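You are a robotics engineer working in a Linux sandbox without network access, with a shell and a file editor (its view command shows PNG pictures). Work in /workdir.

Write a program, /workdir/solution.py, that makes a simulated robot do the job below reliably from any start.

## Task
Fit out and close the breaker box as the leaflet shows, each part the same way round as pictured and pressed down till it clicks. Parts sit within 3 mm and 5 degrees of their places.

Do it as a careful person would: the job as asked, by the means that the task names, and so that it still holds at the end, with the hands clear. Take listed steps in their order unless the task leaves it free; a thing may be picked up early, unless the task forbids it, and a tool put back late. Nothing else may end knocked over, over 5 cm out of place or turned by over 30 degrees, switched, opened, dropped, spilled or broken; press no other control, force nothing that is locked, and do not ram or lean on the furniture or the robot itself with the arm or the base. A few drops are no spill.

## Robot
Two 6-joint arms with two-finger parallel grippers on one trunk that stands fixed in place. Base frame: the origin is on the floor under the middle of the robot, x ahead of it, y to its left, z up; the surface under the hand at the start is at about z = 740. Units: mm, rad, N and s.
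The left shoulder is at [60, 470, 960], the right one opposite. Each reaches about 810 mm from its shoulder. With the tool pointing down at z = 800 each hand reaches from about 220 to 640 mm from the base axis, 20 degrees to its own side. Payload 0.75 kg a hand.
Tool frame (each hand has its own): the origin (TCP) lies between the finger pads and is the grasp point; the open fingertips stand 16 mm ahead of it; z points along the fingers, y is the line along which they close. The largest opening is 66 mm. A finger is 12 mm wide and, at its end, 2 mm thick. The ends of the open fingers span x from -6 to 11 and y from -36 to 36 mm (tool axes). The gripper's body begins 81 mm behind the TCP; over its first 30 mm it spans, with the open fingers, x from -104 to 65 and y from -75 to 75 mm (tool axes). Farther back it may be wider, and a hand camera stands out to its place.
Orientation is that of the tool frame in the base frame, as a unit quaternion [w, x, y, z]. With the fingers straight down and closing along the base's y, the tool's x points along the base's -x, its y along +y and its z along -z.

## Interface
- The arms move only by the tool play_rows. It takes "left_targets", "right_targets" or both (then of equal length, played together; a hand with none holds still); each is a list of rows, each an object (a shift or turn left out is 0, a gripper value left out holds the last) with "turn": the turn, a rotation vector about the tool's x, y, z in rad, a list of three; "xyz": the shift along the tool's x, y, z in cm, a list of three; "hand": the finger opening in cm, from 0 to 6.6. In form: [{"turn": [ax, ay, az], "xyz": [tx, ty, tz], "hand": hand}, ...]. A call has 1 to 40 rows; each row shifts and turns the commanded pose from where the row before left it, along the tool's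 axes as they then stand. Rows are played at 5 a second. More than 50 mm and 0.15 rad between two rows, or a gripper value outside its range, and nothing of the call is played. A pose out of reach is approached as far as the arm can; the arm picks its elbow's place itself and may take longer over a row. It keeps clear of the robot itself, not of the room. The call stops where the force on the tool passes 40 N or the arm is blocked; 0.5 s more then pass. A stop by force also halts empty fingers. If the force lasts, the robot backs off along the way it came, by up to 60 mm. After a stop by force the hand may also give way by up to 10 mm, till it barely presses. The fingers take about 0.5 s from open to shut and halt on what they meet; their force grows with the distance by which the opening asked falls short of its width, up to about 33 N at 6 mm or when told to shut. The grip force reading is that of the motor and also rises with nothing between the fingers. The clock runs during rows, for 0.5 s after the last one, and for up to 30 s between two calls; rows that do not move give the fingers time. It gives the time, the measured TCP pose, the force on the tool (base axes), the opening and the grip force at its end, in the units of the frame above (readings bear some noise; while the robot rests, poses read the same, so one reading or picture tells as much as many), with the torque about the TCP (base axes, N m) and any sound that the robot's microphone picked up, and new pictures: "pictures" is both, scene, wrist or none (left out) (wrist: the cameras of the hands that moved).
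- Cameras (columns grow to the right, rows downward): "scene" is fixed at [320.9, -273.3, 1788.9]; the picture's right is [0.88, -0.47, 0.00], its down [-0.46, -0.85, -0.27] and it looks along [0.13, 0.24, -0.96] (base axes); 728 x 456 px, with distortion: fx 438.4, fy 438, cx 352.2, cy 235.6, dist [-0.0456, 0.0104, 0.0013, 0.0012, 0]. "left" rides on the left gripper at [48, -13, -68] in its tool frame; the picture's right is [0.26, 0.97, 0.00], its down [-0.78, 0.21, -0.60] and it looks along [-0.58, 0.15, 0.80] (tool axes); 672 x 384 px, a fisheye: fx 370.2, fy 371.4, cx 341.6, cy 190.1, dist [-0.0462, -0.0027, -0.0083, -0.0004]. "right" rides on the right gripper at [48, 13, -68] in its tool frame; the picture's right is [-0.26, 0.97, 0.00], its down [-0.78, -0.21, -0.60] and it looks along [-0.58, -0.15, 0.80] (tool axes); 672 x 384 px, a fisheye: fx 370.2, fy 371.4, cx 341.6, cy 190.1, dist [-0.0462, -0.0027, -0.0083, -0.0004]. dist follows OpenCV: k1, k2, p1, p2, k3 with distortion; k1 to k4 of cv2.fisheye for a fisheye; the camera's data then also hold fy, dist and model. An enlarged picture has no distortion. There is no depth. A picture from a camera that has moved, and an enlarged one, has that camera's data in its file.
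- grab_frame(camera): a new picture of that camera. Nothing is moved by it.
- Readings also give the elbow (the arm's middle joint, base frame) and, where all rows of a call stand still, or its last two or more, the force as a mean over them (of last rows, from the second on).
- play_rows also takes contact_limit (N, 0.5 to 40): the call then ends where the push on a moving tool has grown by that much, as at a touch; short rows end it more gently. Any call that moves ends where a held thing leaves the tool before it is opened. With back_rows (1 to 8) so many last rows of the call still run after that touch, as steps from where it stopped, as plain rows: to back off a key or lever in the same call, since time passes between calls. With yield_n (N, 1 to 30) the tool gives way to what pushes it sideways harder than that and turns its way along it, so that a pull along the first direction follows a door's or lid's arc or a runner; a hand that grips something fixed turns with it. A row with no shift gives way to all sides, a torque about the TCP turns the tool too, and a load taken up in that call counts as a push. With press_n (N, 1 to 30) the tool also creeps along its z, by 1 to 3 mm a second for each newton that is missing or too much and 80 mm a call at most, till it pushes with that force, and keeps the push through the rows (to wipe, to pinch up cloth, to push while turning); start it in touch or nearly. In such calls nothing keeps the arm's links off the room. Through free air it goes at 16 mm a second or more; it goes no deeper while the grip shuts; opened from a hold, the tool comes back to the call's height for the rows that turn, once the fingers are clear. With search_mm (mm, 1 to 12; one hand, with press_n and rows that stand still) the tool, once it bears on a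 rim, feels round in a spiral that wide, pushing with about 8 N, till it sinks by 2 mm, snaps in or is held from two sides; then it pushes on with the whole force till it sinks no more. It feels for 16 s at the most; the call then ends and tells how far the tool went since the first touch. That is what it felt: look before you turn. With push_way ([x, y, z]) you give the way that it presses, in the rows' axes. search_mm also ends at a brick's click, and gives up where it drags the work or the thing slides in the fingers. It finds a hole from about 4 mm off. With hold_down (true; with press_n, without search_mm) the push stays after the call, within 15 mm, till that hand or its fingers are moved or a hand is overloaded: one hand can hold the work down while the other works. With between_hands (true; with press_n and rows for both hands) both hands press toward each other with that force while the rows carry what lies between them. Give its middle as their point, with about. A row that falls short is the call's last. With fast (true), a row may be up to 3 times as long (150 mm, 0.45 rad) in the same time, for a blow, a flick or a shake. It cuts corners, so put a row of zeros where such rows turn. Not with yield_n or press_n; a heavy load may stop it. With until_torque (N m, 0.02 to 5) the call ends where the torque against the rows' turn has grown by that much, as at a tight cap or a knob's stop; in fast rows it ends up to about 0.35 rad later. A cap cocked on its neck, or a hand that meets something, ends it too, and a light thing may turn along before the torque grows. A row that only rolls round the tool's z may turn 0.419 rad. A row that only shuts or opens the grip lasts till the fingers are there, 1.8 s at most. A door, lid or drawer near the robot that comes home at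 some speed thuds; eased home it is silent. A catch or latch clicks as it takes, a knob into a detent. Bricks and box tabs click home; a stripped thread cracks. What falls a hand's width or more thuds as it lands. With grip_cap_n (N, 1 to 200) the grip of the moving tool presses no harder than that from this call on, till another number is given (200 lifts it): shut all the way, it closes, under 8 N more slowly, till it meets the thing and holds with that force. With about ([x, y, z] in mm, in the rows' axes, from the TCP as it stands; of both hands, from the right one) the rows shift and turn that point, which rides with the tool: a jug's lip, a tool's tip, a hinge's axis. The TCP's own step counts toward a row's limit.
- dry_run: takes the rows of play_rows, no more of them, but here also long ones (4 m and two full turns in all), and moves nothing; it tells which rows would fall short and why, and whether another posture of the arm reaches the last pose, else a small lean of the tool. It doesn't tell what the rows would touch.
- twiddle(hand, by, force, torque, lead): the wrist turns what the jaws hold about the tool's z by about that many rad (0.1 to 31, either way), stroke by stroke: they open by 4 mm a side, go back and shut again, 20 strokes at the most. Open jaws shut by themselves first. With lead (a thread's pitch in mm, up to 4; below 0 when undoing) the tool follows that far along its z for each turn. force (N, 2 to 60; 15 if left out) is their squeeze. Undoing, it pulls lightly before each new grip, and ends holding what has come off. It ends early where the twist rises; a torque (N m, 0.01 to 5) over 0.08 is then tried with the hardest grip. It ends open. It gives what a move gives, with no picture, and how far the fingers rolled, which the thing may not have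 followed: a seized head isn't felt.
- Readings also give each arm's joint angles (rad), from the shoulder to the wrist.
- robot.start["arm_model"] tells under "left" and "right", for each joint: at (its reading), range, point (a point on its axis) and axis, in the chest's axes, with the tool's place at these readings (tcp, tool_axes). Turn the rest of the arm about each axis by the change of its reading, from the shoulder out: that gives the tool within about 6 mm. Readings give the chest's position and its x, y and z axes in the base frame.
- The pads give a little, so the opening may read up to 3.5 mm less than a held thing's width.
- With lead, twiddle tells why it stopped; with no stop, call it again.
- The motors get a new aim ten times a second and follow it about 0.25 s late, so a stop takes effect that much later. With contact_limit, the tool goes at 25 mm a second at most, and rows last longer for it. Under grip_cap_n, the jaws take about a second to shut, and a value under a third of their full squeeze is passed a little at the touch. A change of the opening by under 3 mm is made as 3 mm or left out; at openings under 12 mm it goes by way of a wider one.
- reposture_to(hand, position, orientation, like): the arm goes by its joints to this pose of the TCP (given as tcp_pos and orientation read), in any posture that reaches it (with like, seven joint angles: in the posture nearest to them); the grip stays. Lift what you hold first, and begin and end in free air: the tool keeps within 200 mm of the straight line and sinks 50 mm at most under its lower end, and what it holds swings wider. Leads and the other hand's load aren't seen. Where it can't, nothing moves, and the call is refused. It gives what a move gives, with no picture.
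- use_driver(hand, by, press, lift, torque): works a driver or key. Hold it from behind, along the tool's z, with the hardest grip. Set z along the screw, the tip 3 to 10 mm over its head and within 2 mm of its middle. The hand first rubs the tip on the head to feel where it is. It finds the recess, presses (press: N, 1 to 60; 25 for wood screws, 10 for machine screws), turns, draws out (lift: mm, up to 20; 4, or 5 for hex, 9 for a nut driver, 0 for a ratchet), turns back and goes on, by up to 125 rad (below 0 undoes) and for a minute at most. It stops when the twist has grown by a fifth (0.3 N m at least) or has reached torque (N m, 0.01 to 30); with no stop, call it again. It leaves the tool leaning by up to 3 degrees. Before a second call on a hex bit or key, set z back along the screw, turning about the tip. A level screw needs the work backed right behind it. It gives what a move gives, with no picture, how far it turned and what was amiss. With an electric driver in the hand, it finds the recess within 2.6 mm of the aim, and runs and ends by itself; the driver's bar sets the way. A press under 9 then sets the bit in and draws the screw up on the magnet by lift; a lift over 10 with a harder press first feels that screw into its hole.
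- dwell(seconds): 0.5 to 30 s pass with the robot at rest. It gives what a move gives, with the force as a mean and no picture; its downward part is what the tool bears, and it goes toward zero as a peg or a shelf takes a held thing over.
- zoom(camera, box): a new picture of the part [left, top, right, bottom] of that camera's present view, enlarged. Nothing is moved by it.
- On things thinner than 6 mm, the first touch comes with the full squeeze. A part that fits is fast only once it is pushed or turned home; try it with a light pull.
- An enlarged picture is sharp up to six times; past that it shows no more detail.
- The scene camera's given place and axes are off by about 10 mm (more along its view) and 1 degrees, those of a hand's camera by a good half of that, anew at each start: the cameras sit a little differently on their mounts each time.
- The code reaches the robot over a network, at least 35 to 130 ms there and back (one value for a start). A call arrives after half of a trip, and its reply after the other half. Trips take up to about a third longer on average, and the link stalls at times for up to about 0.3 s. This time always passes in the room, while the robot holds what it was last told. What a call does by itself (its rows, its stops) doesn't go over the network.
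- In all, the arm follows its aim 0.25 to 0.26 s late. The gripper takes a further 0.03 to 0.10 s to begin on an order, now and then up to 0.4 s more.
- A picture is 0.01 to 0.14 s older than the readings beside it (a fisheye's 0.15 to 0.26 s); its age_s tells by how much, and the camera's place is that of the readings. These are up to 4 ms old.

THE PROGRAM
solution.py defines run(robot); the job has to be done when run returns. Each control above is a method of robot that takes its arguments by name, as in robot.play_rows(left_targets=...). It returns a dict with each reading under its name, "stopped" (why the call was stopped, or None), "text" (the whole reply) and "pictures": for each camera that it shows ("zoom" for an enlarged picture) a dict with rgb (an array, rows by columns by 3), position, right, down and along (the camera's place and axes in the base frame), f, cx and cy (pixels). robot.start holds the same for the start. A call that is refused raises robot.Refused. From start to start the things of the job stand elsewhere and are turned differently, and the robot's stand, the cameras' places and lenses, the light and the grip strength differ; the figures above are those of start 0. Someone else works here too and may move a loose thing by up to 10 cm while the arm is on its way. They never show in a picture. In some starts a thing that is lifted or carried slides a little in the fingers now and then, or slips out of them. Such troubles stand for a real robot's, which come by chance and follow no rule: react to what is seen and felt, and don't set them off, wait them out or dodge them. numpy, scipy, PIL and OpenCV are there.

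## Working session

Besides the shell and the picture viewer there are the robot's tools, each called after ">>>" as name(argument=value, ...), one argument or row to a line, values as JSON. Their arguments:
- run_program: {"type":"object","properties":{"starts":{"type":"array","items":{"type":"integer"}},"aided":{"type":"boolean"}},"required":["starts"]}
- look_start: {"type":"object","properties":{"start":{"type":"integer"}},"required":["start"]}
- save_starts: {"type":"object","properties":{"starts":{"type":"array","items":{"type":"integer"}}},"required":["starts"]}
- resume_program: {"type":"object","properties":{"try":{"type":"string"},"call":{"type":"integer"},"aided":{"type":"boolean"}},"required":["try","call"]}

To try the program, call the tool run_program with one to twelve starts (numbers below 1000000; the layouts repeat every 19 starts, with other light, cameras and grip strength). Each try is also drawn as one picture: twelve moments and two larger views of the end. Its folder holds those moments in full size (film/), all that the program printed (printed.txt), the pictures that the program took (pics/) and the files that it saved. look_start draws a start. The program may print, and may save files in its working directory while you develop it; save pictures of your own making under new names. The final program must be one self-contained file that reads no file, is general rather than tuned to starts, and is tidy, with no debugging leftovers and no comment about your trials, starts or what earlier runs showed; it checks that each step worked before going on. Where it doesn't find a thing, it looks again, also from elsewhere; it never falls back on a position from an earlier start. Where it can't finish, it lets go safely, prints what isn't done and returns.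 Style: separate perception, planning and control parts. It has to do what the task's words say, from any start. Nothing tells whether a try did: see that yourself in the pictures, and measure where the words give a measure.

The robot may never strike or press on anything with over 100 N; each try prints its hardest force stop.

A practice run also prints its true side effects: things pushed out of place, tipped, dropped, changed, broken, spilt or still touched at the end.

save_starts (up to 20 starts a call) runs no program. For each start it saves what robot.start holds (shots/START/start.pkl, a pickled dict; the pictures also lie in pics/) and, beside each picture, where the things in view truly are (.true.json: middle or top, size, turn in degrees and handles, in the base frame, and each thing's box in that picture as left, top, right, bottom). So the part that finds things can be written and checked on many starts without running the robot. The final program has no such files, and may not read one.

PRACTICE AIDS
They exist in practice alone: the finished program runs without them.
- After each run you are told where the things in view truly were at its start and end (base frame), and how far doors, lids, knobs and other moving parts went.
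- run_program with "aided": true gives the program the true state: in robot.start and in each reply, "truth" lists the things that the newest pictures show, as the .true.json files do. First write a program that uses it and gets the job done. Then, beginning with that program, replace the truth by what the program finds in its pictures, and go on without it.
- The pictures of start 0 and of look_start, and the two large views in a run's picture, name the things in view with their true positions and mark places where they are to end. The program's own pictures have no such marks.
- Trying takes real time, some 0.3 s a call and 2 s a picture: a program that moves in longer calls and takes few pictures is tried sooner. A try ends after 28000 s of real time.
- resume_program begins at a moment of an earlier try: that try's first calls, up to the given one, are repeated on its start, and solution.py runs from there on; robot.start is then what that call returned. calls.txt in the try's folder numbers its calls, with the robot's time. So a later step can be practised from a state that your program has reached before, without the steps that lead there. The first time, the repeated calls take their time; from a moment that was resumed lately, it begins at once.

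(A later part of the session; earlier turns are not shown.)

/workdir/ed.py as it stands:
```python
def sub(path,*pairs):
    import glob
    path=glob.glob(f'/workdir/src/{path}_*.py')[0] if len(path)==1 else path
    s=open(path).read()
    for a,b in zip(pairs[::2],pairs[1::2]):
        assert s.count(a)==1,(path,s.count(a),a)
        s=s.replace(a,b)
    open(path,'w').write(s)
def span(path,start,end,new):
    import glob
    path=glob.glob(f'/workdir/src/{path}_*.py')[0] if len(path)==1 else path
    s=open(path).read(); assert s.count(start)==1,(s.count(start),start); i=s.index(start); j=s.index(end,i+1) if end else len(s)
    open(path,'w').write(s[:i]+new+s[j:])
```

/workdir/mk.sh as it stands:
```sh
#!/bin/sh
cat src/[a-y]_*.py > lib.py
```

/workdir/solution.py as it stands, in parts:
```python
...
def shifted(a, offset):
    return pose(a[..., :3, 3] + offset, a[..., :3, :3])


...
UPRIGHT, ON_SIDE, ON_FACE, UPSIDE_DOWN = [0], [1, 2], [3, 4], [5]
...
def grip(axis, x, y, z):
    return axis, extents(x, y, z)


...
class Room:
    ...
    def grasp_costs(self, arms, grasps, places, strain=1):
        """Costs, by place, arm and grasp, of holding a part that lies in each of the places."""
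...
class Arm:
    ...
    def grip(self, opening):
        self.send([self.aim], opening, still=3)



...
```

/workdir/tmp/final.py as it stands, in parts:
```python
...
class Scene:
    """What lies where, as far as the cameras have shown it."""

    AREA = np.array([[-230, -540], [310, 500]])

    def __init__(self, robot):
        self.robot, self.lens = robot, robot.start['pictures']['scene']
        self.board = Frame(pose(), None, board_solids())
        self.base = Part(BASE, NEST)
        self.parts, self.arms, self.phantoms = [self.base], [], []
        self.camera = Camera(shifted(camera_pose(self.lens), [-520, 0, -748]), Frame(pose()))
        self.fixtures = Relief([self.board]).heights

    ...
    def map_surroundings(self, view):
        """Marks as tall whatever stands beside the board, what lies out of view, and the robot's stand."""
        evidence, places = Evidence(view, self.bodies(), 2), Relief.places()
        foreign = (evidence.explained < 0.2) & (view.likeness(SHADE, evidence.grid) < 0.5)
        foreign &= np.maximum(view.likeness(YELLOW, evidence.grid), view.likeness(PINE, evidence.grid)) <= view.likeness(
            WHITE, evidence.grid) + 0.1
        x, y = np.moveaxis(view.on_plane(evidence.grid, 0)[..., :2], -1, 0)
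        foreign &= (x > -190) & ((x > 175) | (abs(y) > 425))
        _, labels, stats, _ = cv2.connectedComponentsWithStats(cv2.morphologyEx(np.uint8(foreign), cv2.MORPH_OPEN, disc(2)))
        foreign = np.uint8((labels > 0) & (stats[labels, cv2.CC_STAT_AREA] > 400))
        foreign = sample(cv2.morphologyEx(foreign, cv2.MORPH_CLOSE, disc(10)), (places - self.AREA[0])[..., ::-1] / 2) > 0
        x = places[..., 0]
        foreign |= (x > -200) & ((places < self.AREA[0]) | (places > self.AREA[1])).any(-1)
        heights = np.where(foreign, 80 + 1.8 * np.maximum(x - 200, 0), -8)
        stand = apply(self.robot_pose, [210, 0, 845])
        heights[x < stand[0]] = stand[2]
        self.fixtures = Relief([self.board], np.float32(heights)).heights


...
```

```bash
cd /workdir && cat > tmp/e.py <<'E'
from ed import *
sub('f','''    AREA = np.array([[-230, -540], [310, 500]])
''','''    AREA = np.array([[-230, -540], [310, 500]])      # what the scene camera is asked to show
    WORKSPACE = np.array([[-230, -540], [310, 452]])  # beyond this the hands keep high, whatever it shows
'''.replace("]])      #","]])       #"),
'''((places < self.AREA[0]) | (places > self.AREA[1])).any(-1)''','''((places < self.WORKSPACE[0]) | (places > self.WORKSPACE[1])).any(-1)''',
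'''"""Marks as tall whatever stands beside the board, what lies out of view, and the robot's stand."""''',
'''"""Marks as tall whatever stands beside the board, all beyond the workspace, and the robot's stand."""''')
E
python3 - < tmp/e.py && ./mk.sh && python3 mkfinal.py tmp/final.py && sed -n '/^def rotvec/,/^# Models/p' tmp/final.py | head -70 && sed -n '/^# Kinematics/,/^# Perception: the whole/p' tmp/final.py | head -480
```

```text
used once: ['__len__', 'BORDER_REPLICATE', 'run', 'CC_STAT_AREA', '__dict__', 'MORPH_CLOSE', 'INTER_LINEAR'] long lines: 2 lines 2626
def rotvec(matrix):
    return Rotation.from_matrix(matrix[:3, :3]).as_rotvec()


def pose(position=(0, 0, 0), rotation=np.eye(3)):
    """One pose, or an array of them."""
    result = np.zeros(np.broadcast_shapes(np.shape(position)[:-1], np.shape(rotation)[:-2]) + (4, 4))
    result[..., :3, :3], result[..., :3, 3], result[..., 3, 3] = rotation, position, 1
    return result


def inv(a):
    return pose(-a[:3, :3].T @ a[:3, 3], a[:3, :3].T)


def apply(a, points):
    return np.asarray(points, float) @ a[:3, :3].T + a[:3, 3]


def apply_all(poses, points):
    """The points as each of the poses carries them: x, y and z, each indexed by pose and point."""
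    rows = np.float32(poses[:, :3]).transpose(1, 0, 2).reshape(-1, 4)
    return (rows @ np.float32(np.c_[points, np.ones(len(points))].T)).reshape(3, len(poses), len(points))


def shifted(a, offset):
    return pose(a[..., :3, 3] + offset, a[..., :3, :3])


def nudged(a, step):
    """The pose moved by (shift, rotation vector), both in its own axes."""
    return a @ pose(step[:3], rot(step[3:]))


def difference(a, b):
    """The step for which nudged(a, step) is b."""
    d = inv(a) @ b
    return np.concatenate([d[:3, 3], rotvec(d)])


def apart(a, b):
    """Distance and angle between two poses."""
    d = difference(a, b)
    return np.linalg.norm(d[:3]), np.linalg.norm(d[3:])


def between(a, b, share):
    return nudged(a, difference(a, b) * share)


def adjoint(a):
    """Carries a small step given in the frame a into the frame in which a is given."""
    result = np.zeros((6, 6))
    result[:3, :3] = result[3:, 3:] = a[:3, :3]
    result[:3, 3:] = skew(a[:3, 3]) @ a[:3, :3]
    return result


def spread(shift, turn):
    """Covariance of a step from its standard deviations (mm, degrees; one or three each)."""
    return np.diag(np.concatenate([np.ones(3) * shift, np.ones(3) * turn * DEG]) ** 2)


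# ======================================================================================
# Models
# Kinematics
# ======================================================================================

class Chain:
    """An arm as built: waist, shoulder, elbow and a spherical wrist, with the shoulder as origin."""

    USED = [0, 1, 3, 4, 5, 6]

    def __init__(self, model):
        at, points, axes, self.limits = (np.array(model[key])[self.USED]
                                         for key in ('at', 'point', 'axis', 'range'))
        self.shoulder = points[1]
        upper, fore = points[2] - points[1], points[4] - points[2]
        self.upper, self.fore = np.linalg.norm(upper), np.linalg.norm(fore)
        self.hand = np.linalg.norm(model['tcp'] - points[4])
        self.sign = np.sign(axes[0][2])
        ahead = np.array([np.cos(at[0]), self.sign * np.sin(at[0]), 0])
        self.crank = np.arctan2(upper @ ahead, upper[2]) - at[1]

    def frames(self, q):
        """Tool pose, and a point on and the direction of each joint's axis."""
        waist = rot(Z * self.sign * q[0])
        side = waist[:, 1]
        elbow = self.upper * (waist @ rot(Y * (q[1] + self.crank)))[:, 2]
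        fore = waist @ rot(Y * (q[1] + q[2])) @ rot(Z * self.sign * q[3])
        wrist = elbow + self.fore * fore[:, 2]
        tool = fore @ rot(Y * q[4]) @ rot(Z * self.sign * q[5])
        points = np.array([0 * elbow, 0 * elbow, elbow, wrist, wrist, wrist])
        axes = np.array([self.sign * Z, side, side, self.sign * fore[:, 2], fore[:, 1],
                         self.sign * tool[:, 2]])
        return pose(wrist + self.hand * tool[:, 2], tool), points, axes

    def solve(self, tools):
        """Joint angles (elbow up, wrist bent down) and wrist distances for an array of poses."""
        turn = tools[..., :3, :3]
        wrist = tools[..., :3, 3] - self.hand * turn[..., 2]
        reach = np.linalg.norm(wrist, axis=-1)
        bearing = np.arctan2(wrist[..., 1], wrist[..., 0])
        bend = np.arccos(np.clip((reach ** 2 - self.upper ** 2 - self.fore ** 2)
                                 / (2 * self.upper * self.fore), -1, 1))
        lean = (np.arccos(wrist[..., 2] / reach)
                - np.arctan2(self.fore * np.sin(bend), self.upper + self.fore * np.cos(bend)))
        c, s, cp, sp = np.cos(bearing), np.sin(bearing), np.cos(lean + bend), np.sin(lean + bend)
        fore = np.stack([np.stack([c * cp, s * cp, -sp], -1), np.stack([-s, c, 0 * c], -1),
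                         np.stack([c * sp, s * sp, cp], -1)], -2)
        rest = fore @ turn
        q = np.stack([self.sign * bearing, lean - self.crank, bend + self.crank,
                      self.sign * np.arctan2(rest[..., 1, 2], rest[..., 0, 2]),
                      np.arccos(np.clip(rest[..., 2, 2], -1, 1)),
                      self.sign * np.arctan2(rest[..., 2, 1], -rest[..., 2, 0])], -1)
        return q, reach


class Calibration:
    """An arm as it truly is: its shoulder's pose, its joints' offsets and its camera's mount.

    All three are fitted to the camera poses that the pictures have given so far.
    """

    JOINT_NOISE = np.array([0.6, 0.6, 0.6, 1.5, 1.5, 1.5]) / 1000
    PRIOR = block_diag(spread((25, 25, 15), (0.25, 0.25, 1.0)),
                       np.diag([0.005, 0.012, 0.012, 0.05, 0.04, 0.06]) ** 2, spread((5, 5, 9), 0.5))

    def __init__(self, chain, shoulder, mount):
        self.chain, self.nominal = chain, (shoulder, mount)
        self.shoulder, self.offsets, self.mount = shoulder, np.zeros(6), mount
        self.covariance = self.PRIOR
        self.sightings, self.mounts = [], []

    def frames(self, q):
        tool, points, axes = self.chain.frames(q + self.offsets)
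        return self.shoulder @ tool, apply(self.shoulder, points), axes @ self.shoulder[:3, :3].T

    def forward(self, q):
        return self.frames(q)[0]

    def solve(self, tools):
        q, reach = self.chain.solve(inv(self.shoulder) @ tools)
        return q - self.offsets, reach

    def linearised(self, q):
        """The camera's pose, its slope in the fitted values, and the scatter that they leave."""
        tool, points, axes = self.frames(q)
        camera = tool @ self.mount
        turn = camera[:3, :3]
        joints = np.c_[np.cross(axes, camera[:3, 3] - points) @ turn, axes @ turn].T
        slope = np.c_[adjoint(inv(camera) @ self.shoulder), joints, np.eye(6)]
        return camera, slope, joints * self.JOINT_NOISE ** 2 @ joints.T + spread(0.3, 0.1)

    def doubt(self, q):
        """Covariance of the tool's pose, as far as it shows in the hand's pictures."""
        _, slope, noise = self.linearised(q)
        carry = adjoint(self.mount)
        return carry @ (slope @ self.covariance @ slope.T + noise) @ carry.T

    def add_sighting(self, q, tool, information):
        carry = adjoint(inv(self.mount))
        doubt = carry @ np.linalg.inv(information + np.linalg.inv(spread(50, 20))) @ carry.T
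        self.sightings.append((q, tool @ self.mount, np.linalg.inv(4 * doubt + self.linearised(q)[2])))
        del self.sightings[8:-32]
        self.fit()

    def add_mount(self, mount, information):
        doubt = np.linalg.inv(information + np.linalg.inv(spread(50, 20)))
        self.mounts.append((mount, np.linalg.inv(9 * doubt + spread(0.3, 0.1))))
        self.fit()

    def fit(self):
        stiffness = np.linalg.inv(self.PRIOR)
        for _ in range(4 if len(self.sightings) < 10 else 1):
            pull = np.r_[difference(self.shoulder, self.nominal[0]), -self.offsets,
                         difference(self.mount, self.nominal[1])]
            terms = [(np.eye(18)[12:], difference(self.mount, m), w) for m, w in self.mounts]
            for q, seen, weight in self.sightings:
                camera, slope, _ = self.linearised(q)
                terms.append((slope, difference(camera, seen), weight))
            step, trust = np.zeros(18), np.ones(len(terms))
            for _ in range(3):
                self.covariance = np.linalg.inv(
                    stiffness + sum(t * s.T @ w @ s for t, (s, _, w) in zip(trust, terms)))
                step = self.covariance @ (stiffness @ pull
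                                          + sum(t * s.T @ w @ r for t, (s, r, w) in zip(trust, terms)))
                trust = [1 / (1 + (r - s @ step) @ w @ (r - s @ step) / 15) for s, r, w in terms]
            self.shoulder, self.mount = nudged(self.shoulder, step[:6]), nudged(self.mount, step[12:])
            self.offsets = self.offsets + step[6:12]


# ======================================================================================
# Perception: fitting models to pictures
# ======================================================================================

# Each material's hue as (log red/green, log blue/green), its scatter in hue and in saturation,
# and the range of its log brightness.
COLOURS = {MAT: (-0.325, -0.02, 0.035, 0.04, 3.3, 5.2), WOOD: (0.155, -0.47, 0.04, 0.06, 3.6, 5.6),
           PINE: (0.02, -0.17, 0.035, 0.04, 4.1, 5.7), WHITE: (-0.05, -0.01, 0.045, 0.04, 4.3, 6.0),
           DARK: (-0.03, -0.01, 0.07, 0.06, 2.0, 4.6), BLUE: (-0.72, 0.42, 0.12, 0.18, 3.2, 5.3),
           GREEN: (-0.88, -0.44, 0.07, 0.22, 3.4, 5.4), ORANGE: (0.6, -0.37, 0.13, 0.1, 3.6, 5.3),
           AMBER: (0.5, -1.05, 0.1, 0.2, 3.6, 5.4), RED: (1.08, -0.17, 0.1, 0.15, 2.8, 4.7),
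           YELLOW: (0.09, -1.05, 0.07, 0.18, 3.9, 5.7), BRASS: (0.05, -0.3, 0.09, 0.25, 3.2, 5.6),
           GREY: (-0.05, 0.02, 0.07, 0.06, 2.2, 4.85), SHADE: (-0.05, -0.15, 0.2, 0.2, 2.0, 4.15)}
HUE_STEP, HUE_BINS, SHADE_STEP, SHADE_BINS = 0.02, 160, 0.15, 42
GLARE = 0  # the code of an overexposed pixel


def colour_table():
    """For each material and each quantised colour: how well they go together (0 to 250)."""
    hues = (np.arange(HUE_BINS) - HUE_BINS // 2) * HUE_STEP
    a, b, shade = np.meshgrid(hues, hues, np.arange(SHADE_BINS) * SHADE_STEP, indexing='ij')
    table = np.full((OTHER + 1, a.size), 125, np.uint8)
    grain = 1.8 * np.exp(-shade)
    for material, (red, blue, across, along, darkest, brightest) in COLOURS.items():
        c, s = unit([red, blue])
        distance = ((((a - red) * c + (b - blue) * s) / np.hypot(along, grain)) ** 2
                    + (((a - red) * s - (b - blue) * c) / np.hypot(across, grain)) ** 2
                    + ((shade - np.clip(shade, darkest, brightest)) / 0.09) ** 2)
        table[material] = (250 / (1 + (distance / 7) ** 2)).ravel()
    table[[WHITE, PINE], GLARE] = 250
    return table


COLOUR_TABLE = colour_table()


def hue_and_shade(rgb):
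    log = np.log(rgb.astype(np.float32) + 8)
    return cv2.transform(log, np.float32([[1, -1, 0], [0, -1, 1], [0, 1, 0]]))


def colour_codes(colours):
    hue = np.clip(colours[..., :2] / HUE_STEP + HUE_BINS // 2 + 0.5, 0, HUE_BINS - 1).astype(np.int32)
    shade = np.clip(colours[..., 2] / SHADE_STEP + 0.5, 0, SHADE_BINS - 1).astype(np.int32)
    return (hue[..., 0] * HUE_BINS + hue[..., 1]) * SHADE_BINS + shade


def colour_cast(colours, guess):
    """A picture's cast and exposure: the shift that makes mat, wood and white look as they should."""
    colours = colours[::8, ::8].reshape(-1, 3)
    if guess is None:
        def fit(cast):
            return np.log(COLOUR_TABLE[[[MAT], [WOOD], [WHITE]], colour_codes(colours - cast)].mean(1)
                          + 5).sum() - 4 * np.dot(cast, cast)
        shifts = np.arange(-0.24, 0.25, 0.03)
        guess = np.array(max(itertools.product(shifts, shifts, [0]), key=fit))
    mat = colours[np.linalg.norm((colours - guess)[:, :2] - COLOURS[MAT][:2], axis=1) < 0.08]
    if len(mat) < 0.05 * len(colours):
        return guess
    return np.r_[np.median(mat[:, :2], axis=0) - COLOURS[MAT][:2], np.percentile(mat[:, 2], 70) - 4.86]


class Frame:
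    """A pose relative to a parent frame (None: the board), with the solids that it carries."""

    def __init__(self, local, parent=None, solids=()):
        self.local, self.parent, self.solids = local, parent, list(solids)

    @property
    def world(self):
        return self.local if self.parent is None else self.parent.world @ self.local

    def chain(self):
        return [self] + (self.parent.chain() if self.parent else [])

    def attach(self, parent):
        self.local = self.world if parent is None else inv(parent.world) @ self.world
        self.parent = parent


class Camera(Frame):
    tint = None


def camera_pose(picture):
    axes = np.stack([picture['right'], picture['down'], picture['along']], axis=1)
    return pose(picture['position'], Rotation.from_matrix(axes).as_matrix())


def sample(image, pixels):
    flat = pixels.reshape(len(pixels), -1, 2).astype(np.float32)
    values = cv2.remap(image, flat, None, cv2.INTER_LINEAR, borderMode=cv2.BORDER_REPLICATE)
    return values.reshape(pixels.shape[:-1] + image.shape[2:])


class Outline:
    """Points on the visible edges of some bodies in one view."""

    def __init__(self, view, bodies, **columns):
        self.view, self.bodies, self.columns = view, bodies, columns
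        self.__dict__.update(columns)

    def __len__(self):
        return len(self.owner)

    def only(self, keep):
        return Outline(self.view, self.bodies, **{k: v[keep] for k, v in self.columns.items()})

    def in_camera(self):
        to_camera = inv(self.view.camera.world)
        poses = np.array([to_camera @ b.world for b in self.bodies])[self.owner]
        return np.einsum('nij,nj->ni', poses[:, :3, :3], self.point) + poses[:, :3, 3]

    def sway(self, frame):
        """For each point 1, -1 or 0: it moves in the picture with, against or not with the frame."""
        carried = np.array([frame in b.chain() for b in self.bodies], int)
        return carried[self.owner] - (frame in self.view.camera.chain())

    def jacobian(self, frames):
        """Motion of the points across their edges (pixels) for steps of the frames."""
        p = self.in_camera()
        slope = np.c_[self.normal, -(self.normal * p[:, :2]).sum(1) / p[:, 2]] * (self.view.f / p[:, 2:])
        blocks = []
        for frame in frames:
            to_frame = inv(frame.world) @ self.view.camera.world
            s = slope @ to_frame[:3, :3].T
            blocks.append(np.c_[s, np.cross(apply(to_frame, p), s)] * self.sway(frame)[:, None])
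        return np.hstack(blocks)


class View:
    """An undistorted picture, the frame of the camera that took it, and bodies that are not in it."""

    def __init__(self, picture, camera, unseen=()):
        self.camera, self.rgb, self.unseen = camera, picture['rgb'], unseen
        self.f, self.centre = picture['f'], np.array([picture['cx'], picture['cy']])
        self.size = np.array(self.rgb.shape[1::-1])
        smooth = cv2.GaussianBlur(self.rgb.astype(np.float32), (0, 0), 0.8)
        log, colours = np.log(smooth + 20), hue_and_shade(smooth)
        self.gradient = [cv2.Sobel(log, -1, dx, 1 - dx, scale=1 / 8) for dx in (1, 0)]
        tint = colour_cast(colours, camera.tint)
        camera.tint = tint if camera.tint is None else 0.7 * camera.tint + 0.3 * tint
        colours -= np.float32(np.r_[tint[:2], (tint[2] + camera.tint[2]) / 2])
        self.codes = colour_codes(colours)
        self.codes[cv2.inRange(smooth, (238, 238, 215), (256,) * 3) > 0] = GLARE

    def likeness(self, materials, pixels):
        """How well the colours at the pixels go with the materials."""
        u, v = (np.clip(pixels[..., i] + 0.5, 0, self.size[i] - 1).astype(int) for i in (0, 1))
        return COLOUR_TABLE[materials, self.codes[v, u]] * np.float32(1 / 250)

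    def pixels(self, in_camera):
        return self.centre + self.f * in_camera[..., :2] / np.maximum(in_camera[..., 2:], 1)

    def project(self, points):
        return self.pixels(apply(inv(self.camera.world), points))

    def rays(self, pixels):
        return np.concatenate([(pixels - self.centre) / self.f, np.ones_like(pixels[..., :1])], -1)

    def on_plane(self, pixels, height):
        camera = self.camera.world
        rays = self.rays(np.asarray(pixels, float)) @ camera[:3, :3].T
        return camera[:3, 3] + rays * (height - camera[2, 3]) / rays[..., 2:]

    def shows(self, pixels, margin=0):
        return ((pixels >= margin) & (pixels <= self.size - 1 - margin)).all(-1)

    def placed(self, bodies):
        """The solids that reach into the picture, in the camera's frame."""
        to_camera, result = inv(self.camera.world), []
        for index, body in enumerate(bodies):
            a = to_camera @ body.world
            for solid in () if body in self.unseen else body.solids:
                vertices = apply(a, solid.vertices)
                pixels = self.pixels(vertices)
                low, high = pixels.min(0), pixels.max(0)
                if vertices[:, 2].max() > 5 and (high > 0).all() and (low < self.size).all():
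                    normals = solid.planes[:, :3] @ a[:3, :3].T
                    result.append((index, solid, vertices, normals,
                                   solid.planes[:, 3] - normals @ a[:3, 3], low, high))
        return result

    def cast(self, placed, pixels):
        """For each pixel: the nearest solid's index (-1: none), its depth and its normal."""
        rays, u, v = np.float32(self.rays(pixels)), pixels[:, 0], pixels[:, 1]
        hit, depth, facing = np.full(len(u), -1), np.full(len(u), 1e5), np.zeros((len(u), 3))
        for k, (_, _, _, normals, heights, low, high) in enumerate(placed):
            near = np.flatnonzero((u >= low[0]) & (u <= high[0]) & (v >= low[1]) & (v <= high[1]))
            if not len(near):
                continue
            slope = rays[near] @ np.float32(normals.T)
            t = np.float32(-heights) / np.where(slope == 0, 1e-12, slope)
            entering = np.where(slope < 0, t, -1e9)
            first, last = entering.max(1), np.where(slope < 0, 1e9, t).min(1)
            good = (first < last) & (first > 0) & (first < depth[near])
            near = near[good]
            hit[near], depth[near], facing[near] = k, first[good], normals[entering[good].argmax(1)]
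        return hit, depth, facing

    def outline(self, bodies, traced, spacing=6):
        """Points along those edges of the traced bodies that show between unlike surfaces."""
        placed = self.placed(bodies)
        ends, local, source = [np.zeros((0, 2, 3))], [np.zeros((0, 2, 3))], [np.zeros(0, int)]
        for k, (index, solid, vertices, _, heights, _, _) in enumerate(placed):
            if bodies[index] in traced:
                edges = solid.edges[(heights[solid.edges[:, 2:]] > 0).any(1), :2]
                ends.append(vertices[edges])
                local.append(solid.vertices[edges])
                source.append(np.full(len(edges), k))
        ends, local, source = map(np.concatenate, (ends, local, source))
        along = ends[:, 1] - ends[:, 0]
        middle = ends.mean(1)
        extent = np.linalg.norm(np.cross(along, middle), axis=1) / (middle ** 2).sum(1) * self.f
        counts = np.minimum(np.round(extent / spacing), 150).astype(int)
        edge = np.repeat(np.arange(len(ends)), counts)
        share = ((np.arange(len(edge)) - (np.cumsum(counts) - counts)[edge] + 0.5) / counts[edge])[:, None]
        points = ends[edge, 0] + share * along[edge]
        keep = (points[:, 2] > 20) & self.shows(self.pixels(points), 4)
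        edge, share, points = edge[keep], share[keep], points[keep]
        pixels = self.pixels(points)
        normal = unit(np.cross(points, along[edge])[:, :2])
        hit, depth, facing = (a.reshape(3, len(edge), *a.shape[1:]) for a in self.cast(
            placed, np.concatenate([pixels - 0.7 * normal, pixels + 0.7 * normal, pixels])))
        visible = (depth[2] > points[:, 2] - 0.3) & (hit[:2] == source[edge]).any(0)
        hit, depth = hit[:2], depth[:2]
        materials = np.array([p[1].material for p in placed] + [OTHER])[hit]
        unlike = ((materials[0] != materials[1]) | ((facing[0] * facing[1]).sum(1) < 0.6)
                  | (np.ptp(depth, axis=0) > 2 + 8 * points[:, 2] / self.f))
        owner = np.array([p[0] for p in placed] + [0], int)[source[edge]]
        return Outline(self, bodies, owner=owner, edge=edge, normal=normal, sides=materials.T,
                       solid=np.array([p[1] for p in placed] + [None])[source[edge]],
                       point=local[edge, 0] * (1 - share) + local[edge, 1] * share).only(visible & unlike)

    def strength(self, outline, pixels):
        """How much the picture looks like the outline's edges (0 to 1), and the bare contrast."""
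        gu, gv = (sample(g, pixels) for g in self.gradient)
        nu, nv = (outline.normal[:, i, None, None] for i in (0, 1))
        across, along = gu * nu + gv * nv, gu * nv - gv * nu
        contrast = np.sqrt(np.maximum((across ** 2).sum(-1) - 3 * (along ** 2).sum(-1), 0))
        result = contrast / (contrast + np.where(outline.sides[:, :1] == outline.sides[:, 1:], 0.04, 0.08))
        for side, away in enumerate((-2.5, 2.5)):
            like = self.likeness(outline.sides[:, side, None], pixels + away * outline.normal[:, None])
            result *= 0.35 + 0.65 * maximum_filter1d(like, 3)
        return result, contrast

    def match(self, outline, reach):
        """Offset (pixels) from each point to the likeliest edge across it, and a weight."""
        offsets = np.arange(-reach - 1, reach + 1.1, 0.5 if reach < 5 else 1.0)
        pixels = self.pixels(outline.in_camera())[:, None] + offsets[:, None] * outline.normal[:, None]
        raw = np.stack(self.strength(outline, pixels), -1)
        total, count = raw.copy(), np.ones((len(raw), 1, 1))
        for lag in (1, 2):
            same = (outline.edge[lag:] == outline.edge[:-lag])[:, None, None]
            total[lag:] += same * raw[:-lag]
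            total[:-lag] += same * raw[lag:]
            count[lag:] += same
            count[:-lag] += same
        score, contrast = np.moveaxis(total / count, -1, 0)
        left, mid, right = contrast[:, :-2], contrast[:, 1:-1], contrast[:, 2:]
        peaks = score[:, 1:-1] * (mid >= left) * (mid > right)
        best = (peaks * np.exp(-0.7 * (offsets[1:-1] / reach) ** 2)).argmax(1)
        a, b, c, weight = (s[np.arange(len(best)), best] for s in (left, mid, right, peaks))
        fine = np.clip(0.5 * (a - c) / np.minimum(a - 2 * b + c, -1e-6), -0.5, 0.5)
        return offsets[best + 1] + fine * (offsets[1] - offsets[0]), weight

    def grid(self, step, low=(0, 0), high=(1e4, 1e4)):
        """Pixels (row, column, 2) at even steps within a box."""
        low, high = np.maximum(low, 0), np.minimum(high, self.size - 1)
        return np.stack(np.meshgrid(*[np.arange(a, b, step) for a, b in zip(low, high)]), -1).astype(float)


def align(view, bodies, frame, covariance, rounds=7, tries=1500):
    """Moves a frame that carries the view's camera till the colours roughly fit the bodies."""
    rng = np.random.default_rng(0)
    placed, grid = view.placed(bodies), view.grid(4)
    pixels = grid[::2, ::2].reshape(-1, 2)
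    hit, depth, _ = view.cast(placed, pixels)
    materials = np.array([OTHER if frame in bodies[p[0]].chain() else p[1].material
                          for p in placed] + [OTHER])[hit]
    present = [m for m in np.unique(materials) if m not in (OTHER, BRASS, DARK, GREY)]
    if not present:
        return
    chosen = [rng.permutation(np.flatnonzero(materials == m)) for m in present]
    chosen = np.concatenate([c[:int(3 * np.sqrt(len(c)))] for c in chosen])
    layer = np.searchsorted(present, materials[chosen])
    mount = inv(frame.world) @ view.camera.world
    points = apply(mount, view.rays(pixels[chosen]) * depth[chosen, None])
    maps = [view.likeness(m, grid) for m in present]
    mean, scatter, stiffness = np.zeros(6), covariance * 1.5, np.linalg.inv(covariance)
    for _ in range(rounds):
        steps = rng.multivariate_normal(mean, scatter, tries)
        moved = (points - steps[:, None, :3]) @ Rotation.from_rotvec(steps[:, 3:]).as_matrix()
        at = view.pixels(apply(inv(mount), moved)) / 4
        blur = np.clip(0.15 * np.median(at.std(0)), 0.6, 5)
        stack = np.array([cv2.GaussianBlur(m, (0, 0), blur) for m in maps])
        u, v = (np.clip(at[..., i] + 0.5, 0, stack.shape[2 - i] - 1).astype(int) for i in (0, 1))
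        score = stack[layer, v, u].mean(1) - 0.001 * ((steps @ stiffness) * steps).sum(1)
        best = steps[np.argsort(-score)[:tries // 50]]
        mean, scatter = best[:10].mean(0), np.cov(best.T) + 0.08 * scatter
    frame.local = nudged(frame.local, mean)


def refine(views, bodies, traced, priors, reaches=(8, 5, 3, 2), spacing=6):
    """Moves the frames in priors {frame: (mean, covariance)} till the edges fit the views.

    Returns the information matrix that the pictures give about these frames.
    """
    frames = list(priors)
    stiffness = block_diag(*[np.linalg.inv(priors[f][1]) for f in frames])
    information = np.zeros_like(stiffness)
    for stage, reach in enumerate(reaches):
        if stage % 2 == 0:
            outlines = [o for o in (v.outline(bodies, traced, spacing) for v in views) if len(o)]
        if not outlines:
            break
        jacobian = np.vstack([o.jacobian(frames) for o in outlines])
        offset, weight = np.hstack([o.view.match(o, reach) for o in outlines])
        weight = weight * np.hstack([np.bincount(o.edge)[o.edge] ** -0.4 for o in outlines])
        pull = np.hstack([difference(f.local, priors[f][0]) for f in frames])
        step = np.zeros(len(pull))
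        for width in reach * np.array([1, 0.6, 0.4, 0.3]):
            w = weight / (1 + ((offset - jacobian @ step) / width) ** 2) ** 2 / max(width, 0.8) ** 2
            information = jacobian.T @ (w[:, None] * jacobian)
            step = np.linalg.solve(information + stiffness, jacobian.T @ (w * offset) + stiffness @ pull)
        for frame, part in zip(frames, step.reshape(-1, 6)):
            frame.local = nudged(frame.local, part)
    return information


def agreement(views, bodies, traced, spacing=6):
    """Mean edge strength along the traced bodies' outlines, and the number of points on them."""
    scores = [np.zeros(0)]
    for view in views:
        outline = view.outline(bodies, traced, spacing)
        if len(outline):
            offset, weight = view.match(outline, 2)
            scores.append(weight * np.exp(-(offset / 1.5) ** 2))
    scores = np.concatenate(scores)
    return scores.sum() / (len(scores) + 3), len(scores)


# ======================================================================================
# Perception: finding parts
# ======================================================================================

class Relief:
    """The height of everything on the table, cell by cell."""

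    CELL, LOW, SIZE = 1.5, np.array([-420, -660]), (560, 880)

    def __init__(self, bodies, heights=None):
        self.heights = np.full(self.SIZE, -8, np.float32) if heights is None else heights.copy()
```

```bash
cd /workdir && sed -n '/^def near_board/,/^# Perception: the whole/p' tmp/final.py; awk 'length>130{print FILENAME": "NR": "$0}' tmp/final.py; grep -n "WORKSPACE =" -B2 -A2 tmp/final.py
```

```text
def near_board(points):
    """A weight that is 1 on the board and fades beside it."""
    return 1 / (1 + ((np.maximum(abs(points[..., :2]) - (190, 440), 0) / 70) ** 2).sum(-1))


class Evidence:
    """What a view shows that the known bodies do not account for."""

    def __init__(self, view, bodies, step=3):
        self.view, self.step, self.grid = view, step, view.grid(step)
        placed = view.placed(bodies)
        hit, depth, facing = view.cast(placed, self.grid.reshape(-1, 2))
        self.depth = np.float32(depth.reshape(self.grid.shape[:2]))
        self.materials = np.array([p[1].material for p in placed] + [WOOD])[hit].reshape(self.depth.shape)
        self.owners = np.array([p[0] for p in placed] + [-1])[hit].reshape(self.depth.shape)
        upright = (facing @ view.camera.world[2, :3] < 0.5).reshape(self.depth.shape) & (self.materials != WOOD)
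        self.explained = np.maximum.reduce([self.materials == OTHER, view.likeness(self.materials, self.grid),
                                            upright * view.likeness(SHADE, self.grid)])
        self.maps = {}

    def gain(self, material, blur):
        """For each cell, the worth of covering it with a lit face and with one that may be in shade."""
        if (material, blur) not in self.maps:
            lit = self.view.likeness(material, self.grid) * (1 - 0.5 * self.explained) - 0.15 - 0.35 * self.explained
            shaded = np.maximum(lit, 0.8 * self.view.likeness(SHADE, self.grid) - 0.6)
            self.maps[material, blur] = [cv2.GaussianBlur(g, (0, 0), blur).ravel() for g in (lit, shaded)]
        return self.maps[material, blur]

    def edges(self, blur):
        """For each of eight directions: how near each cell is to an edge that runs that way."""
        if blur not in self.maps:
            gu, gv = self.view.gradient
            uu, uv, vv = (cv2.blur(cv2.transform(p, np.ones((1, 3))), (self.step | 1,) * 2)[::self.step, ::self.step]
                          [:self.depth.shape[0], :self.depth.shape[1]] for p in (gu * gu, gu * gv, gv * gv))
            layers = []
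            for angle in np.arange(8) * np.float32(np.pi / 8):
                across = np.float32(np.sin(angle) ** 2 * uu - np.sin(2 * angle) * uv + np.cos(angle) ** 2 * vv)
                contrast = np.sqrt(np.maximum(6 * across - 5 * (uu + vv), 0))
                layers.append(cv2.GaussianBlur(cv2.dilate(contrast / (contrast + 0.1), disc(blur)), (0, 0), blur))
            self.maps[blur] = np.reshape(layers, (8, -1))
        return self.maps[blur]

    def cells(self, in_camera, points):
        """For each pose and point: its cell in the grid, whether it shows there, and its ray."""
        x, y, z = apply_all(in_camera, points)
        x, y, (rows, columns) = x / np.maximum(z, 1), y / np.maximum(z, 1), self.depth.shape
        u, v = (np.float32(self.view.f / self.step) * c + np.float32(middle / self.step + 0.5)
                for c, middle in zip((x, y), self.view.centre))
        inside = (u >= 0) & (u < columns) & (v >= 0) & (v < rows)
        cells = (v.astype(np.int32) * columns + u.astype(np.int32)) * inside
        return cells, inside & (z < self.depth.ravel()[cells] + 6), x, y

    def viewpoints(self, shape, poses):
        in_camera = inv(self.view.camera.world) @ poses
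        eye = -np.einsum('nji,nj->ni', in_camera[:, :3, :3], in_camera[:, :3, 3]) - shape.middle
        return np.float32(in_camera), eye, (eye @ SIGHT_LINES.T).argmax(1)

    def exposed(self, shape, poses):
        """For each pose and each point of the shape's faces: its cell, and how much of it shows."""
        in_camera, eye, line = self.viewpoints(shape, poses)
        cells, shows, _, _ = self.cells(in_camera, shape.points)
        planes = np.c_[shape.normals, ((shape.middle - shape.points) * shape.normals).sum(1)]
        facing = np.float32(np.c_[eye, np.ones(len(eye))] / np.linalg.norm(eye, axis=1)[:, None]) @ np.float32(planes.T)
        return cells, shape.exposure[line] * np.maximum(facing, 0) * shows

    def colour_score(self, shape, poses, blur=0.6):
        """How much more of the picture is accounted for if the shape lies in each of the poses."""
        cells, weight = self.exposed(shape, poses)
        materials, layer = np.unique(shape.materials, return_inverse=True)
        gains = np.concatenate([self.gain(m, blur) for m in materials])
        layer = 2 * layer + (poses[:, 2, :3] @ shape.normals.T < 0.5)
        return (weight * gains[layer, cells]).sum(1) / (0.5 + 0.5 * weight.sum(1))

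    def edge_score(self, shape, poses, blur):
        in_camera, _, line = self.viewpoints(shape, poses)
        cells, shows, x, y = self.cells(in_camera, shape.edge_points)
        dx, dy, dz = in_camera[:, :3, shape.edge_axes].transpose(1, 0, 2)
        direction = (np.arctan2(dy - y * dz, dx - x * dz) * (8 / np.pi) + 16.5).astype(np.int32) & 7
        return (shape.edge_exposure[line] * np.where(shows, self.edges(blur)[direction, cells], 0.15)).sum(1)

    def score(self, shape, poses, blur=0.6):
        return self.colour_score(shape, poses, blur) + self.edge_score(shape, poses, blur)

    def support(self, part):
        """The share of the part that shows, and how well its mark, its body and all round it fit in colour."""
        placed, shape = self.view.placed([part]), part.shape
        hit, depth, facing = self.view.cast(placed, self.grid.reshape(-1, 2))
        shows = (hit >= 0) & (depth < self.depth.ravel() + 6)
        if not shows.any():
            return 0, 0, 0, 0
        materials, pixels = np.array([p[1].material for p in placed])[hit[shows]], self.grid.reshape(-1, 2)[shows]
        weight = np.where(facing[shows] @ self.view.camera.world[2, :3] < 0.5, 0.3, 1)
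        like = self.view.likeness(materials, pixels)
        groups = [weight * (materials == m) for m in (shape.mark, shape.material)]
        inner, outer = (cv2.dilate(np.uint8(hit >= 0).reshape(self.depth.shape), disc(r)) for r in (3, 6))
        outline = cv2.convexHull(np.float32(self.view.project(apply(part.world, shape.corners))))
        return (min(shows.sum() * self.step ** 2 / cv2.contourArea(outline), 1),
                *[(w @ like + 0.2) / (w.sum() + 0.6) for w in groups],
                (self.explained * (outer - inner)).sum() / ((outer - inner).sum() + 1))

    def leads(self, shape, material, count):
        """Pixels at which one material of the shape may be, the likeliest first."""
        fresh = 1 - cv2.dilate(self.explained, disc(0.8))
        per_mm = self.view.f / self.step / np.percentile(self.depth, 25)

        def share(of, size):
            return cv2.GaussianBlur(fresh * self.view.likeness(of, self.grid), (0, 0), size * per_mm)

        size = np.sqrt(shape.areas[material] / 4)
        response = share(material, size / 5) - 0.8 * share(material, min(size, 50))
        response *= np.minimum(1, 8 * share(shape.material, shape.radius / 2))
        response *= near_board(self.view.on_plane(self.grid, 20))
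        peaks = response >= cv2.dilate(response, disc(np.clip(size / 2, 12, 25) * per_mm))
        peaks &= response > max(0.015, 0.15 * response.max())
        return self.grid[peaks][np.argsort(-response[peaks])[:count]]


def lay_down(shape, poses, heights):
    """The poses lowered onto the relief, and how far (rad) the part could still tip from each."""
    x, y, z = apply_all(poses, shape.skin)
    air = z - heights.ravel()[Relief.cells(x, y)]
    drop = air.min(1, keepdims=True)
    air, x, y = air - drop + 0.3, x - x.mean(1, keepdims=True), y - y.mean(1, keepdims=True)
    hinges = np.float32(unit(poses[:, :2, :3].transpose(2, 0, 1) + 1e-6)).transpose(0, 2, 1)[..., None]
    slopes = [(c * y - s * x) / air for c, s in (*hinges, (0, 1), (1, 0))]
    prop = np.min([np.minimum(s.max(1), -s.min(1)) for s in slopes], axis=0)
    return shifted(poses, -drop * Z), np.arctan2(1, np.maximum(prop, 1))


def search(shape, evidences, heights, seeds, shift, flat_rounds=0, pivot=None):
    """Lets each seed pose climb to a better score; returns the best few, the best first."""
    rng, pivot = np.random.default_rng(0), shape.middle if pivot is None else pivot
    for stage in range(flat_rounds + 6):
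        brood, shrink = np.clip(800 // len(seeds), 8, 60), 0.72 ** stage
        poses = np.repeat(seeds, brood, 0)
        steps = rng.normal(size=(len(poses), 6)) * [shift, shift, 0, 7 * DEG, 7 * DEG, 12 * DEG] * shrink
        steps[::1 if stage < flat_rounds else 2, 3:5] = steps[::brood] = 0
        poses = pose(poses[:, :3] @ np.r_[pivot, 1] + steps[:, :3],
                     Rotation.from_rotvec(steps[:, 3:]).as_matrix() @ poses[:, :3, :3]) @ pose(-pivot)
        poses, tipping = lay_down(shape, poses, heights)
        scores = np.mean([e.score(shape, poses, 1.5 if stage < 3 else 0.6) for e in evidences], 0)
        scores -= 0.4 * tipping + 0.4 * shape.oddness(poses)
        best = scores.reshape(-1, brood).argmax(1) + brood * np.arange(len(seeds))
        seeds = poses[best[np.argsort(-scores[best])[:max(len(seeds) * 3 // 5, 10)]]]
    return seeds


def guess_poses(shape, material, evidence, heights, pixel):
    """The best score for the shape with that material near a pixel, and the poses that come near it."""
    points, guesses = shape.points[shape.materials == material], []
    centre = points.mean(0)
    for turns, handicap in ((shape.turns, 0), (shape.slants, 0.2)):
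        level = 20
        for _ in range(3):
            seeds = pose(evidence.view.on_plane(pixel, level), turns) @ pose(-centre)
            level = lay_down(shape, seeds, heights)[0][:, 2:3] @ np.r_[centre, 1]
        seeds = search(shape, [evidence], heights, seeds, 2 + points.std(0).max() / 3, 2, centre)
        guesses.append((evidence.score(shape, seeds[:1])[0] - handicap, seeds))
        if not 0.4 < guesses[0][0] < 1.1:
            break
    return max(guesses, key=lambda guess: guess[0])


def guess_stands(shape, evidence):
    """Scores and poses for the shape standing between each pair of the board's rails that fits it."""
    pairs = [pose([x, y, 0], YAWS[::6]) for x, y, gap in STANDS if shape.material == WHITE and 0 < gap - shape.high[1] < 1.2]
    return [(evidence.score(shape, pair).max(), pair) for pair in pairs]


def unlike_poses(shape, poses, count):
    kept = []
    for candidate in poses:
        gaps = [apart(k, shape.nearest(candidate, k)) for k in kept]
        if all(shift > 2 or turn > 6 * DEG for shift, turn in gaps):
            kept.append(candidate)
    return kept[:count]


class Part(Frame):
    def __init__(self, shape, placed):
        super().__init__(placed, None, shape.solids)
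        self.shape, self.close_up = shape, None
        self.gripped = None   # its pose in the hand when it was taken
        self.missed = []      # grasps that have failed
        self.refusals = 0     # how often it has gone into its seat without a click
        self.tries = 0        # how often it has been offered to its seat
        self.fast = False     # whether it has withstood a pull
        self.margin = 0.02    # by how much this way round has fitted the views better than the other

    @property
    def middle(self):
        return apply(self.world, self.shape.middle)

    def leeway(self, shift, turn):
        """Covariance of the part's pose from deviations about its middle, along the board's axes."""
        carry = adjoint(inv(self.world) @ pose(self.middle))
        return carry @ spread(shift, turn) @ carry.T


def locate(part, views, others, heights, seeds):
    """Fits a lying part to the views, starting from the seed poses.

    Returns how well it fits, and how well its mark does.
    """
    shape, results = part.shape, []
    evidences = [Evidence(view, others) for view in views]
    if shape.radius < 40:
        rolls = [rot(a * DEG * np.eye(3)[np.argmax(shape.high - shape.low)]) for a in range(30, 360, 30)]
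        seeds = np.concatenate([seeds[:5], seeds[0] @ pose(shape.middle, rolls) @ pose(-shape.middle)])
    starts = unlike_poses(shape, search(shape, evidences, heights, seeds, 3.5), 6 if shape.radius < 40 else 3)
    for start in starts + [lay_down(shape, shape.upright(starts[0])[None], heights)[0][0]] * (shape is PLATE):
        part.local = start
        refine(views, others + [part], [part], {part: (start, part.leeway((2, 2, 0.6), (3, 3, 5)))}, spacing=4)
        edges = agreement(views, others + [part], [part], 4)[0]
        gain = np.mean([e.colour_score(shape, part.local[None])[0] for e in evidences])
        odd = 1.2 * lay_down(shape, start[None], heights)[1] + 0.5 * shape.oddness(part.local[None])
        results.append((gain + 3 * edges - odd[0], edges, part.local))
    _, edges, part.local = max(results, key=lambda r: r[0])
    if shape is PLATE and part.local[2, 2] > np.cos(8 * DEG):
        (level,), (tipping,) = lay_down(shape, shape.upright(part.local)[None], heights)
        if tipping < 0.1 and apart(level, part.local)[0] < 2.5:
            part.local = level
    shown, mark, body, surround = np.array([e.support(part) for e in evidences]).T
    if shown.max() < 0.15:
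        return 0, 0
    return edges * np.sqrt(body[shown >= 0.15].min()) * (0.2 + 0.8 * surround.max()), mark.max()


# ======================================================================================
# Perception: the whole scene
tmp/final.py: 392:               [grip(0, 7, 10, (0, 18)), grip(1, 7, 17, (0, 18)), grip(2, 7, 10, (0, 18))], UPRIGHT + ON_FACE + UPSIDE_DOWN, [X, Y, Z])
tmp/final.py: 1584:         costs = np.array([self.grasp_costs([hold.arm], hold.grasps, shifted(places, drop * Z)).ravel() + 3 * drop for drop in drops])
1171-
1172-    AREA = np.array([[-230, -540], [310, 500]])       # what the scene camera is asked to show
1173:    WORKSPACE = np.array([[-230, -540], [310, 452]])  # beyond this the hands keep high, whatever it shows
1174-
1175-    def __init__(self, robot):
```

```bash
cd /workdir && cat > tmp/e.py <<'E'
from ed import *
sub('b','''              [grip(0, 7, 10, (0, 18)), grip(1, 7, 17, (0, 18)), grip(2, 7, 10, (0, 18))], UPRIGHT + ON_FACE + UPSIDE_DOWN, [X, Y, Z])''',
'''              [grip(0, 7, 10, (0, 18)), grip(1, 7, 17, (0, 18)), grip(2, 7, 10, (0, 18))],
              UPRIGHT + ON_FACE + UPSIDE_DOWN, [X, Y, Z])''')
sub('g','''        costs = np.array([self.grasp_costs([hold.arm], hold.grasps, shifted(places, drop * Z)).ravel() + 3 * drop for drop in drops])''',
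'''        costs = np.array([self.grasp_costs([hold.arm], hold.grasps, shifted(places, drop * Z)).ravel() + 3 * drop
                          for drop in drops])''')
E
python3 - < tmp/e.py && ./mk.sh && cp -r src bak/src031 && python3 mkfinal.py && cp solution.py bak/final031.py && python3 -c "
import time;t=time.time()
import solution;print('import ok',time.time()-t)"; grep -nE "open\(|pickle|import os|truth|trace\(" solution.py; grep -nE "#" solution.py | grep -v "=====" | cut -c1-170
```

```text
used once: ['CC_STAT_AREA', '__len__', 'run', 'INTER_LINEAR', 'MORPH_CLOSE', '__dict__', 'BORDER_REPLICATE'] long lines: 0 lines 2628
import ok 4.255828619003296
1388:    if np.trace(doubt[:3, :3]) + 150 ** 2 * np.trace(doubt[3:, 3:]) > 5 ** 2:
21:# Geometry
106:# Models
148:STANDS = [(-65, 180 + 50 * i, 10) for i in range(5)] + [(75, 215, 19), (75, 345, 19)]  # x, y, half gap
215:TIP = np.array([2.7, 0, 14])  # where the fingers pinch, in the tool's frame
395:# The leaflet: each part, in the order of fitting, with its place in the base.
405:# Where a part is lined up before it enters its seat, and where a fingertip may press on it.
413:# Where a part is aimed, try by try.  One in the row clicks only right against its neighbour.
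420:# Kinematics
548:# Perception: fitting models to pictures
551:# Each material's hue as (log red/green, log blue/green), its scatter in hue and in saturation,
552:# and the range of its log brightness.
561:GLARE = 0  # the code of an overexposed pixel
890:# Perception: finding parts
1120:        self.gripped = None   # its pose in the hand when it was taken
1121:        self.missed = []      # grasps that have failed
1122:        self.refusals = 0     # how often it has gone into its seat without a click
1123:        self.tries = 0        # how often it has been offered to its seat
1124:        self.fast = False     # whether it has withstood a pull
1125:        self.margin = 0.02    # by how much this way round has fitted the views better than the other
1167:# Perception: the whole scene
1173:    AREA = np.array([[-230, -540], [310, 500]])       # what the scene camera is asked to show
1174:    WORKSPACE = np.array([[-230, -540], [310, 452]])  # beyond this the hands keep high, whatever it shows
1442:# Planning
1445:LONGEST_REACH = 586  # from shoulder to wrist
1533:    MARGINS = ((0.8, 0.7, np.inf), (3, 2, 1.5), (6, 3, 0.4))  # sideways, downward, cost if not kept
1745:STATIONS = [drawn_out(distance) for distance in (0, 40, 70, 110, 145)]  # at none can a cable entry catch on the rails
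1879:# Control: one arm
1897:    GIVE = np.array([4.0, 3.0, 4.0, 20.0, 15.0, 30.0]) / 1000  # rad per N m
1899:    SAG = np.array([[0, -66, -29, -150, -80, 0], [0, -16, -30, -150, -70, 0]]) / 1000  # rad per m of lever
2141:# Control: handling things
2294:        except Stopped:  # The robot may take the parting for a slip.
2369:        # Nothing guides the first plate down: it is lowered a little off its neighbour and then slid up to it.
2391:            if went_in and shape is ENTRY or shape is PLATE:  # A plate may have rolled in the fingers unseen.
2444:# The job
2455:        self.open_lines = dict.fromkeys(LEAFLET)  # each with the station at which it is to be done
2457:        self.troubles = (Setback, robot.Refused, ValueError, IndexError, cv2.error)  # the last three: a useless picture
2533:            # A cable entry looks the same upside down, and only the missing click gives that away.
```

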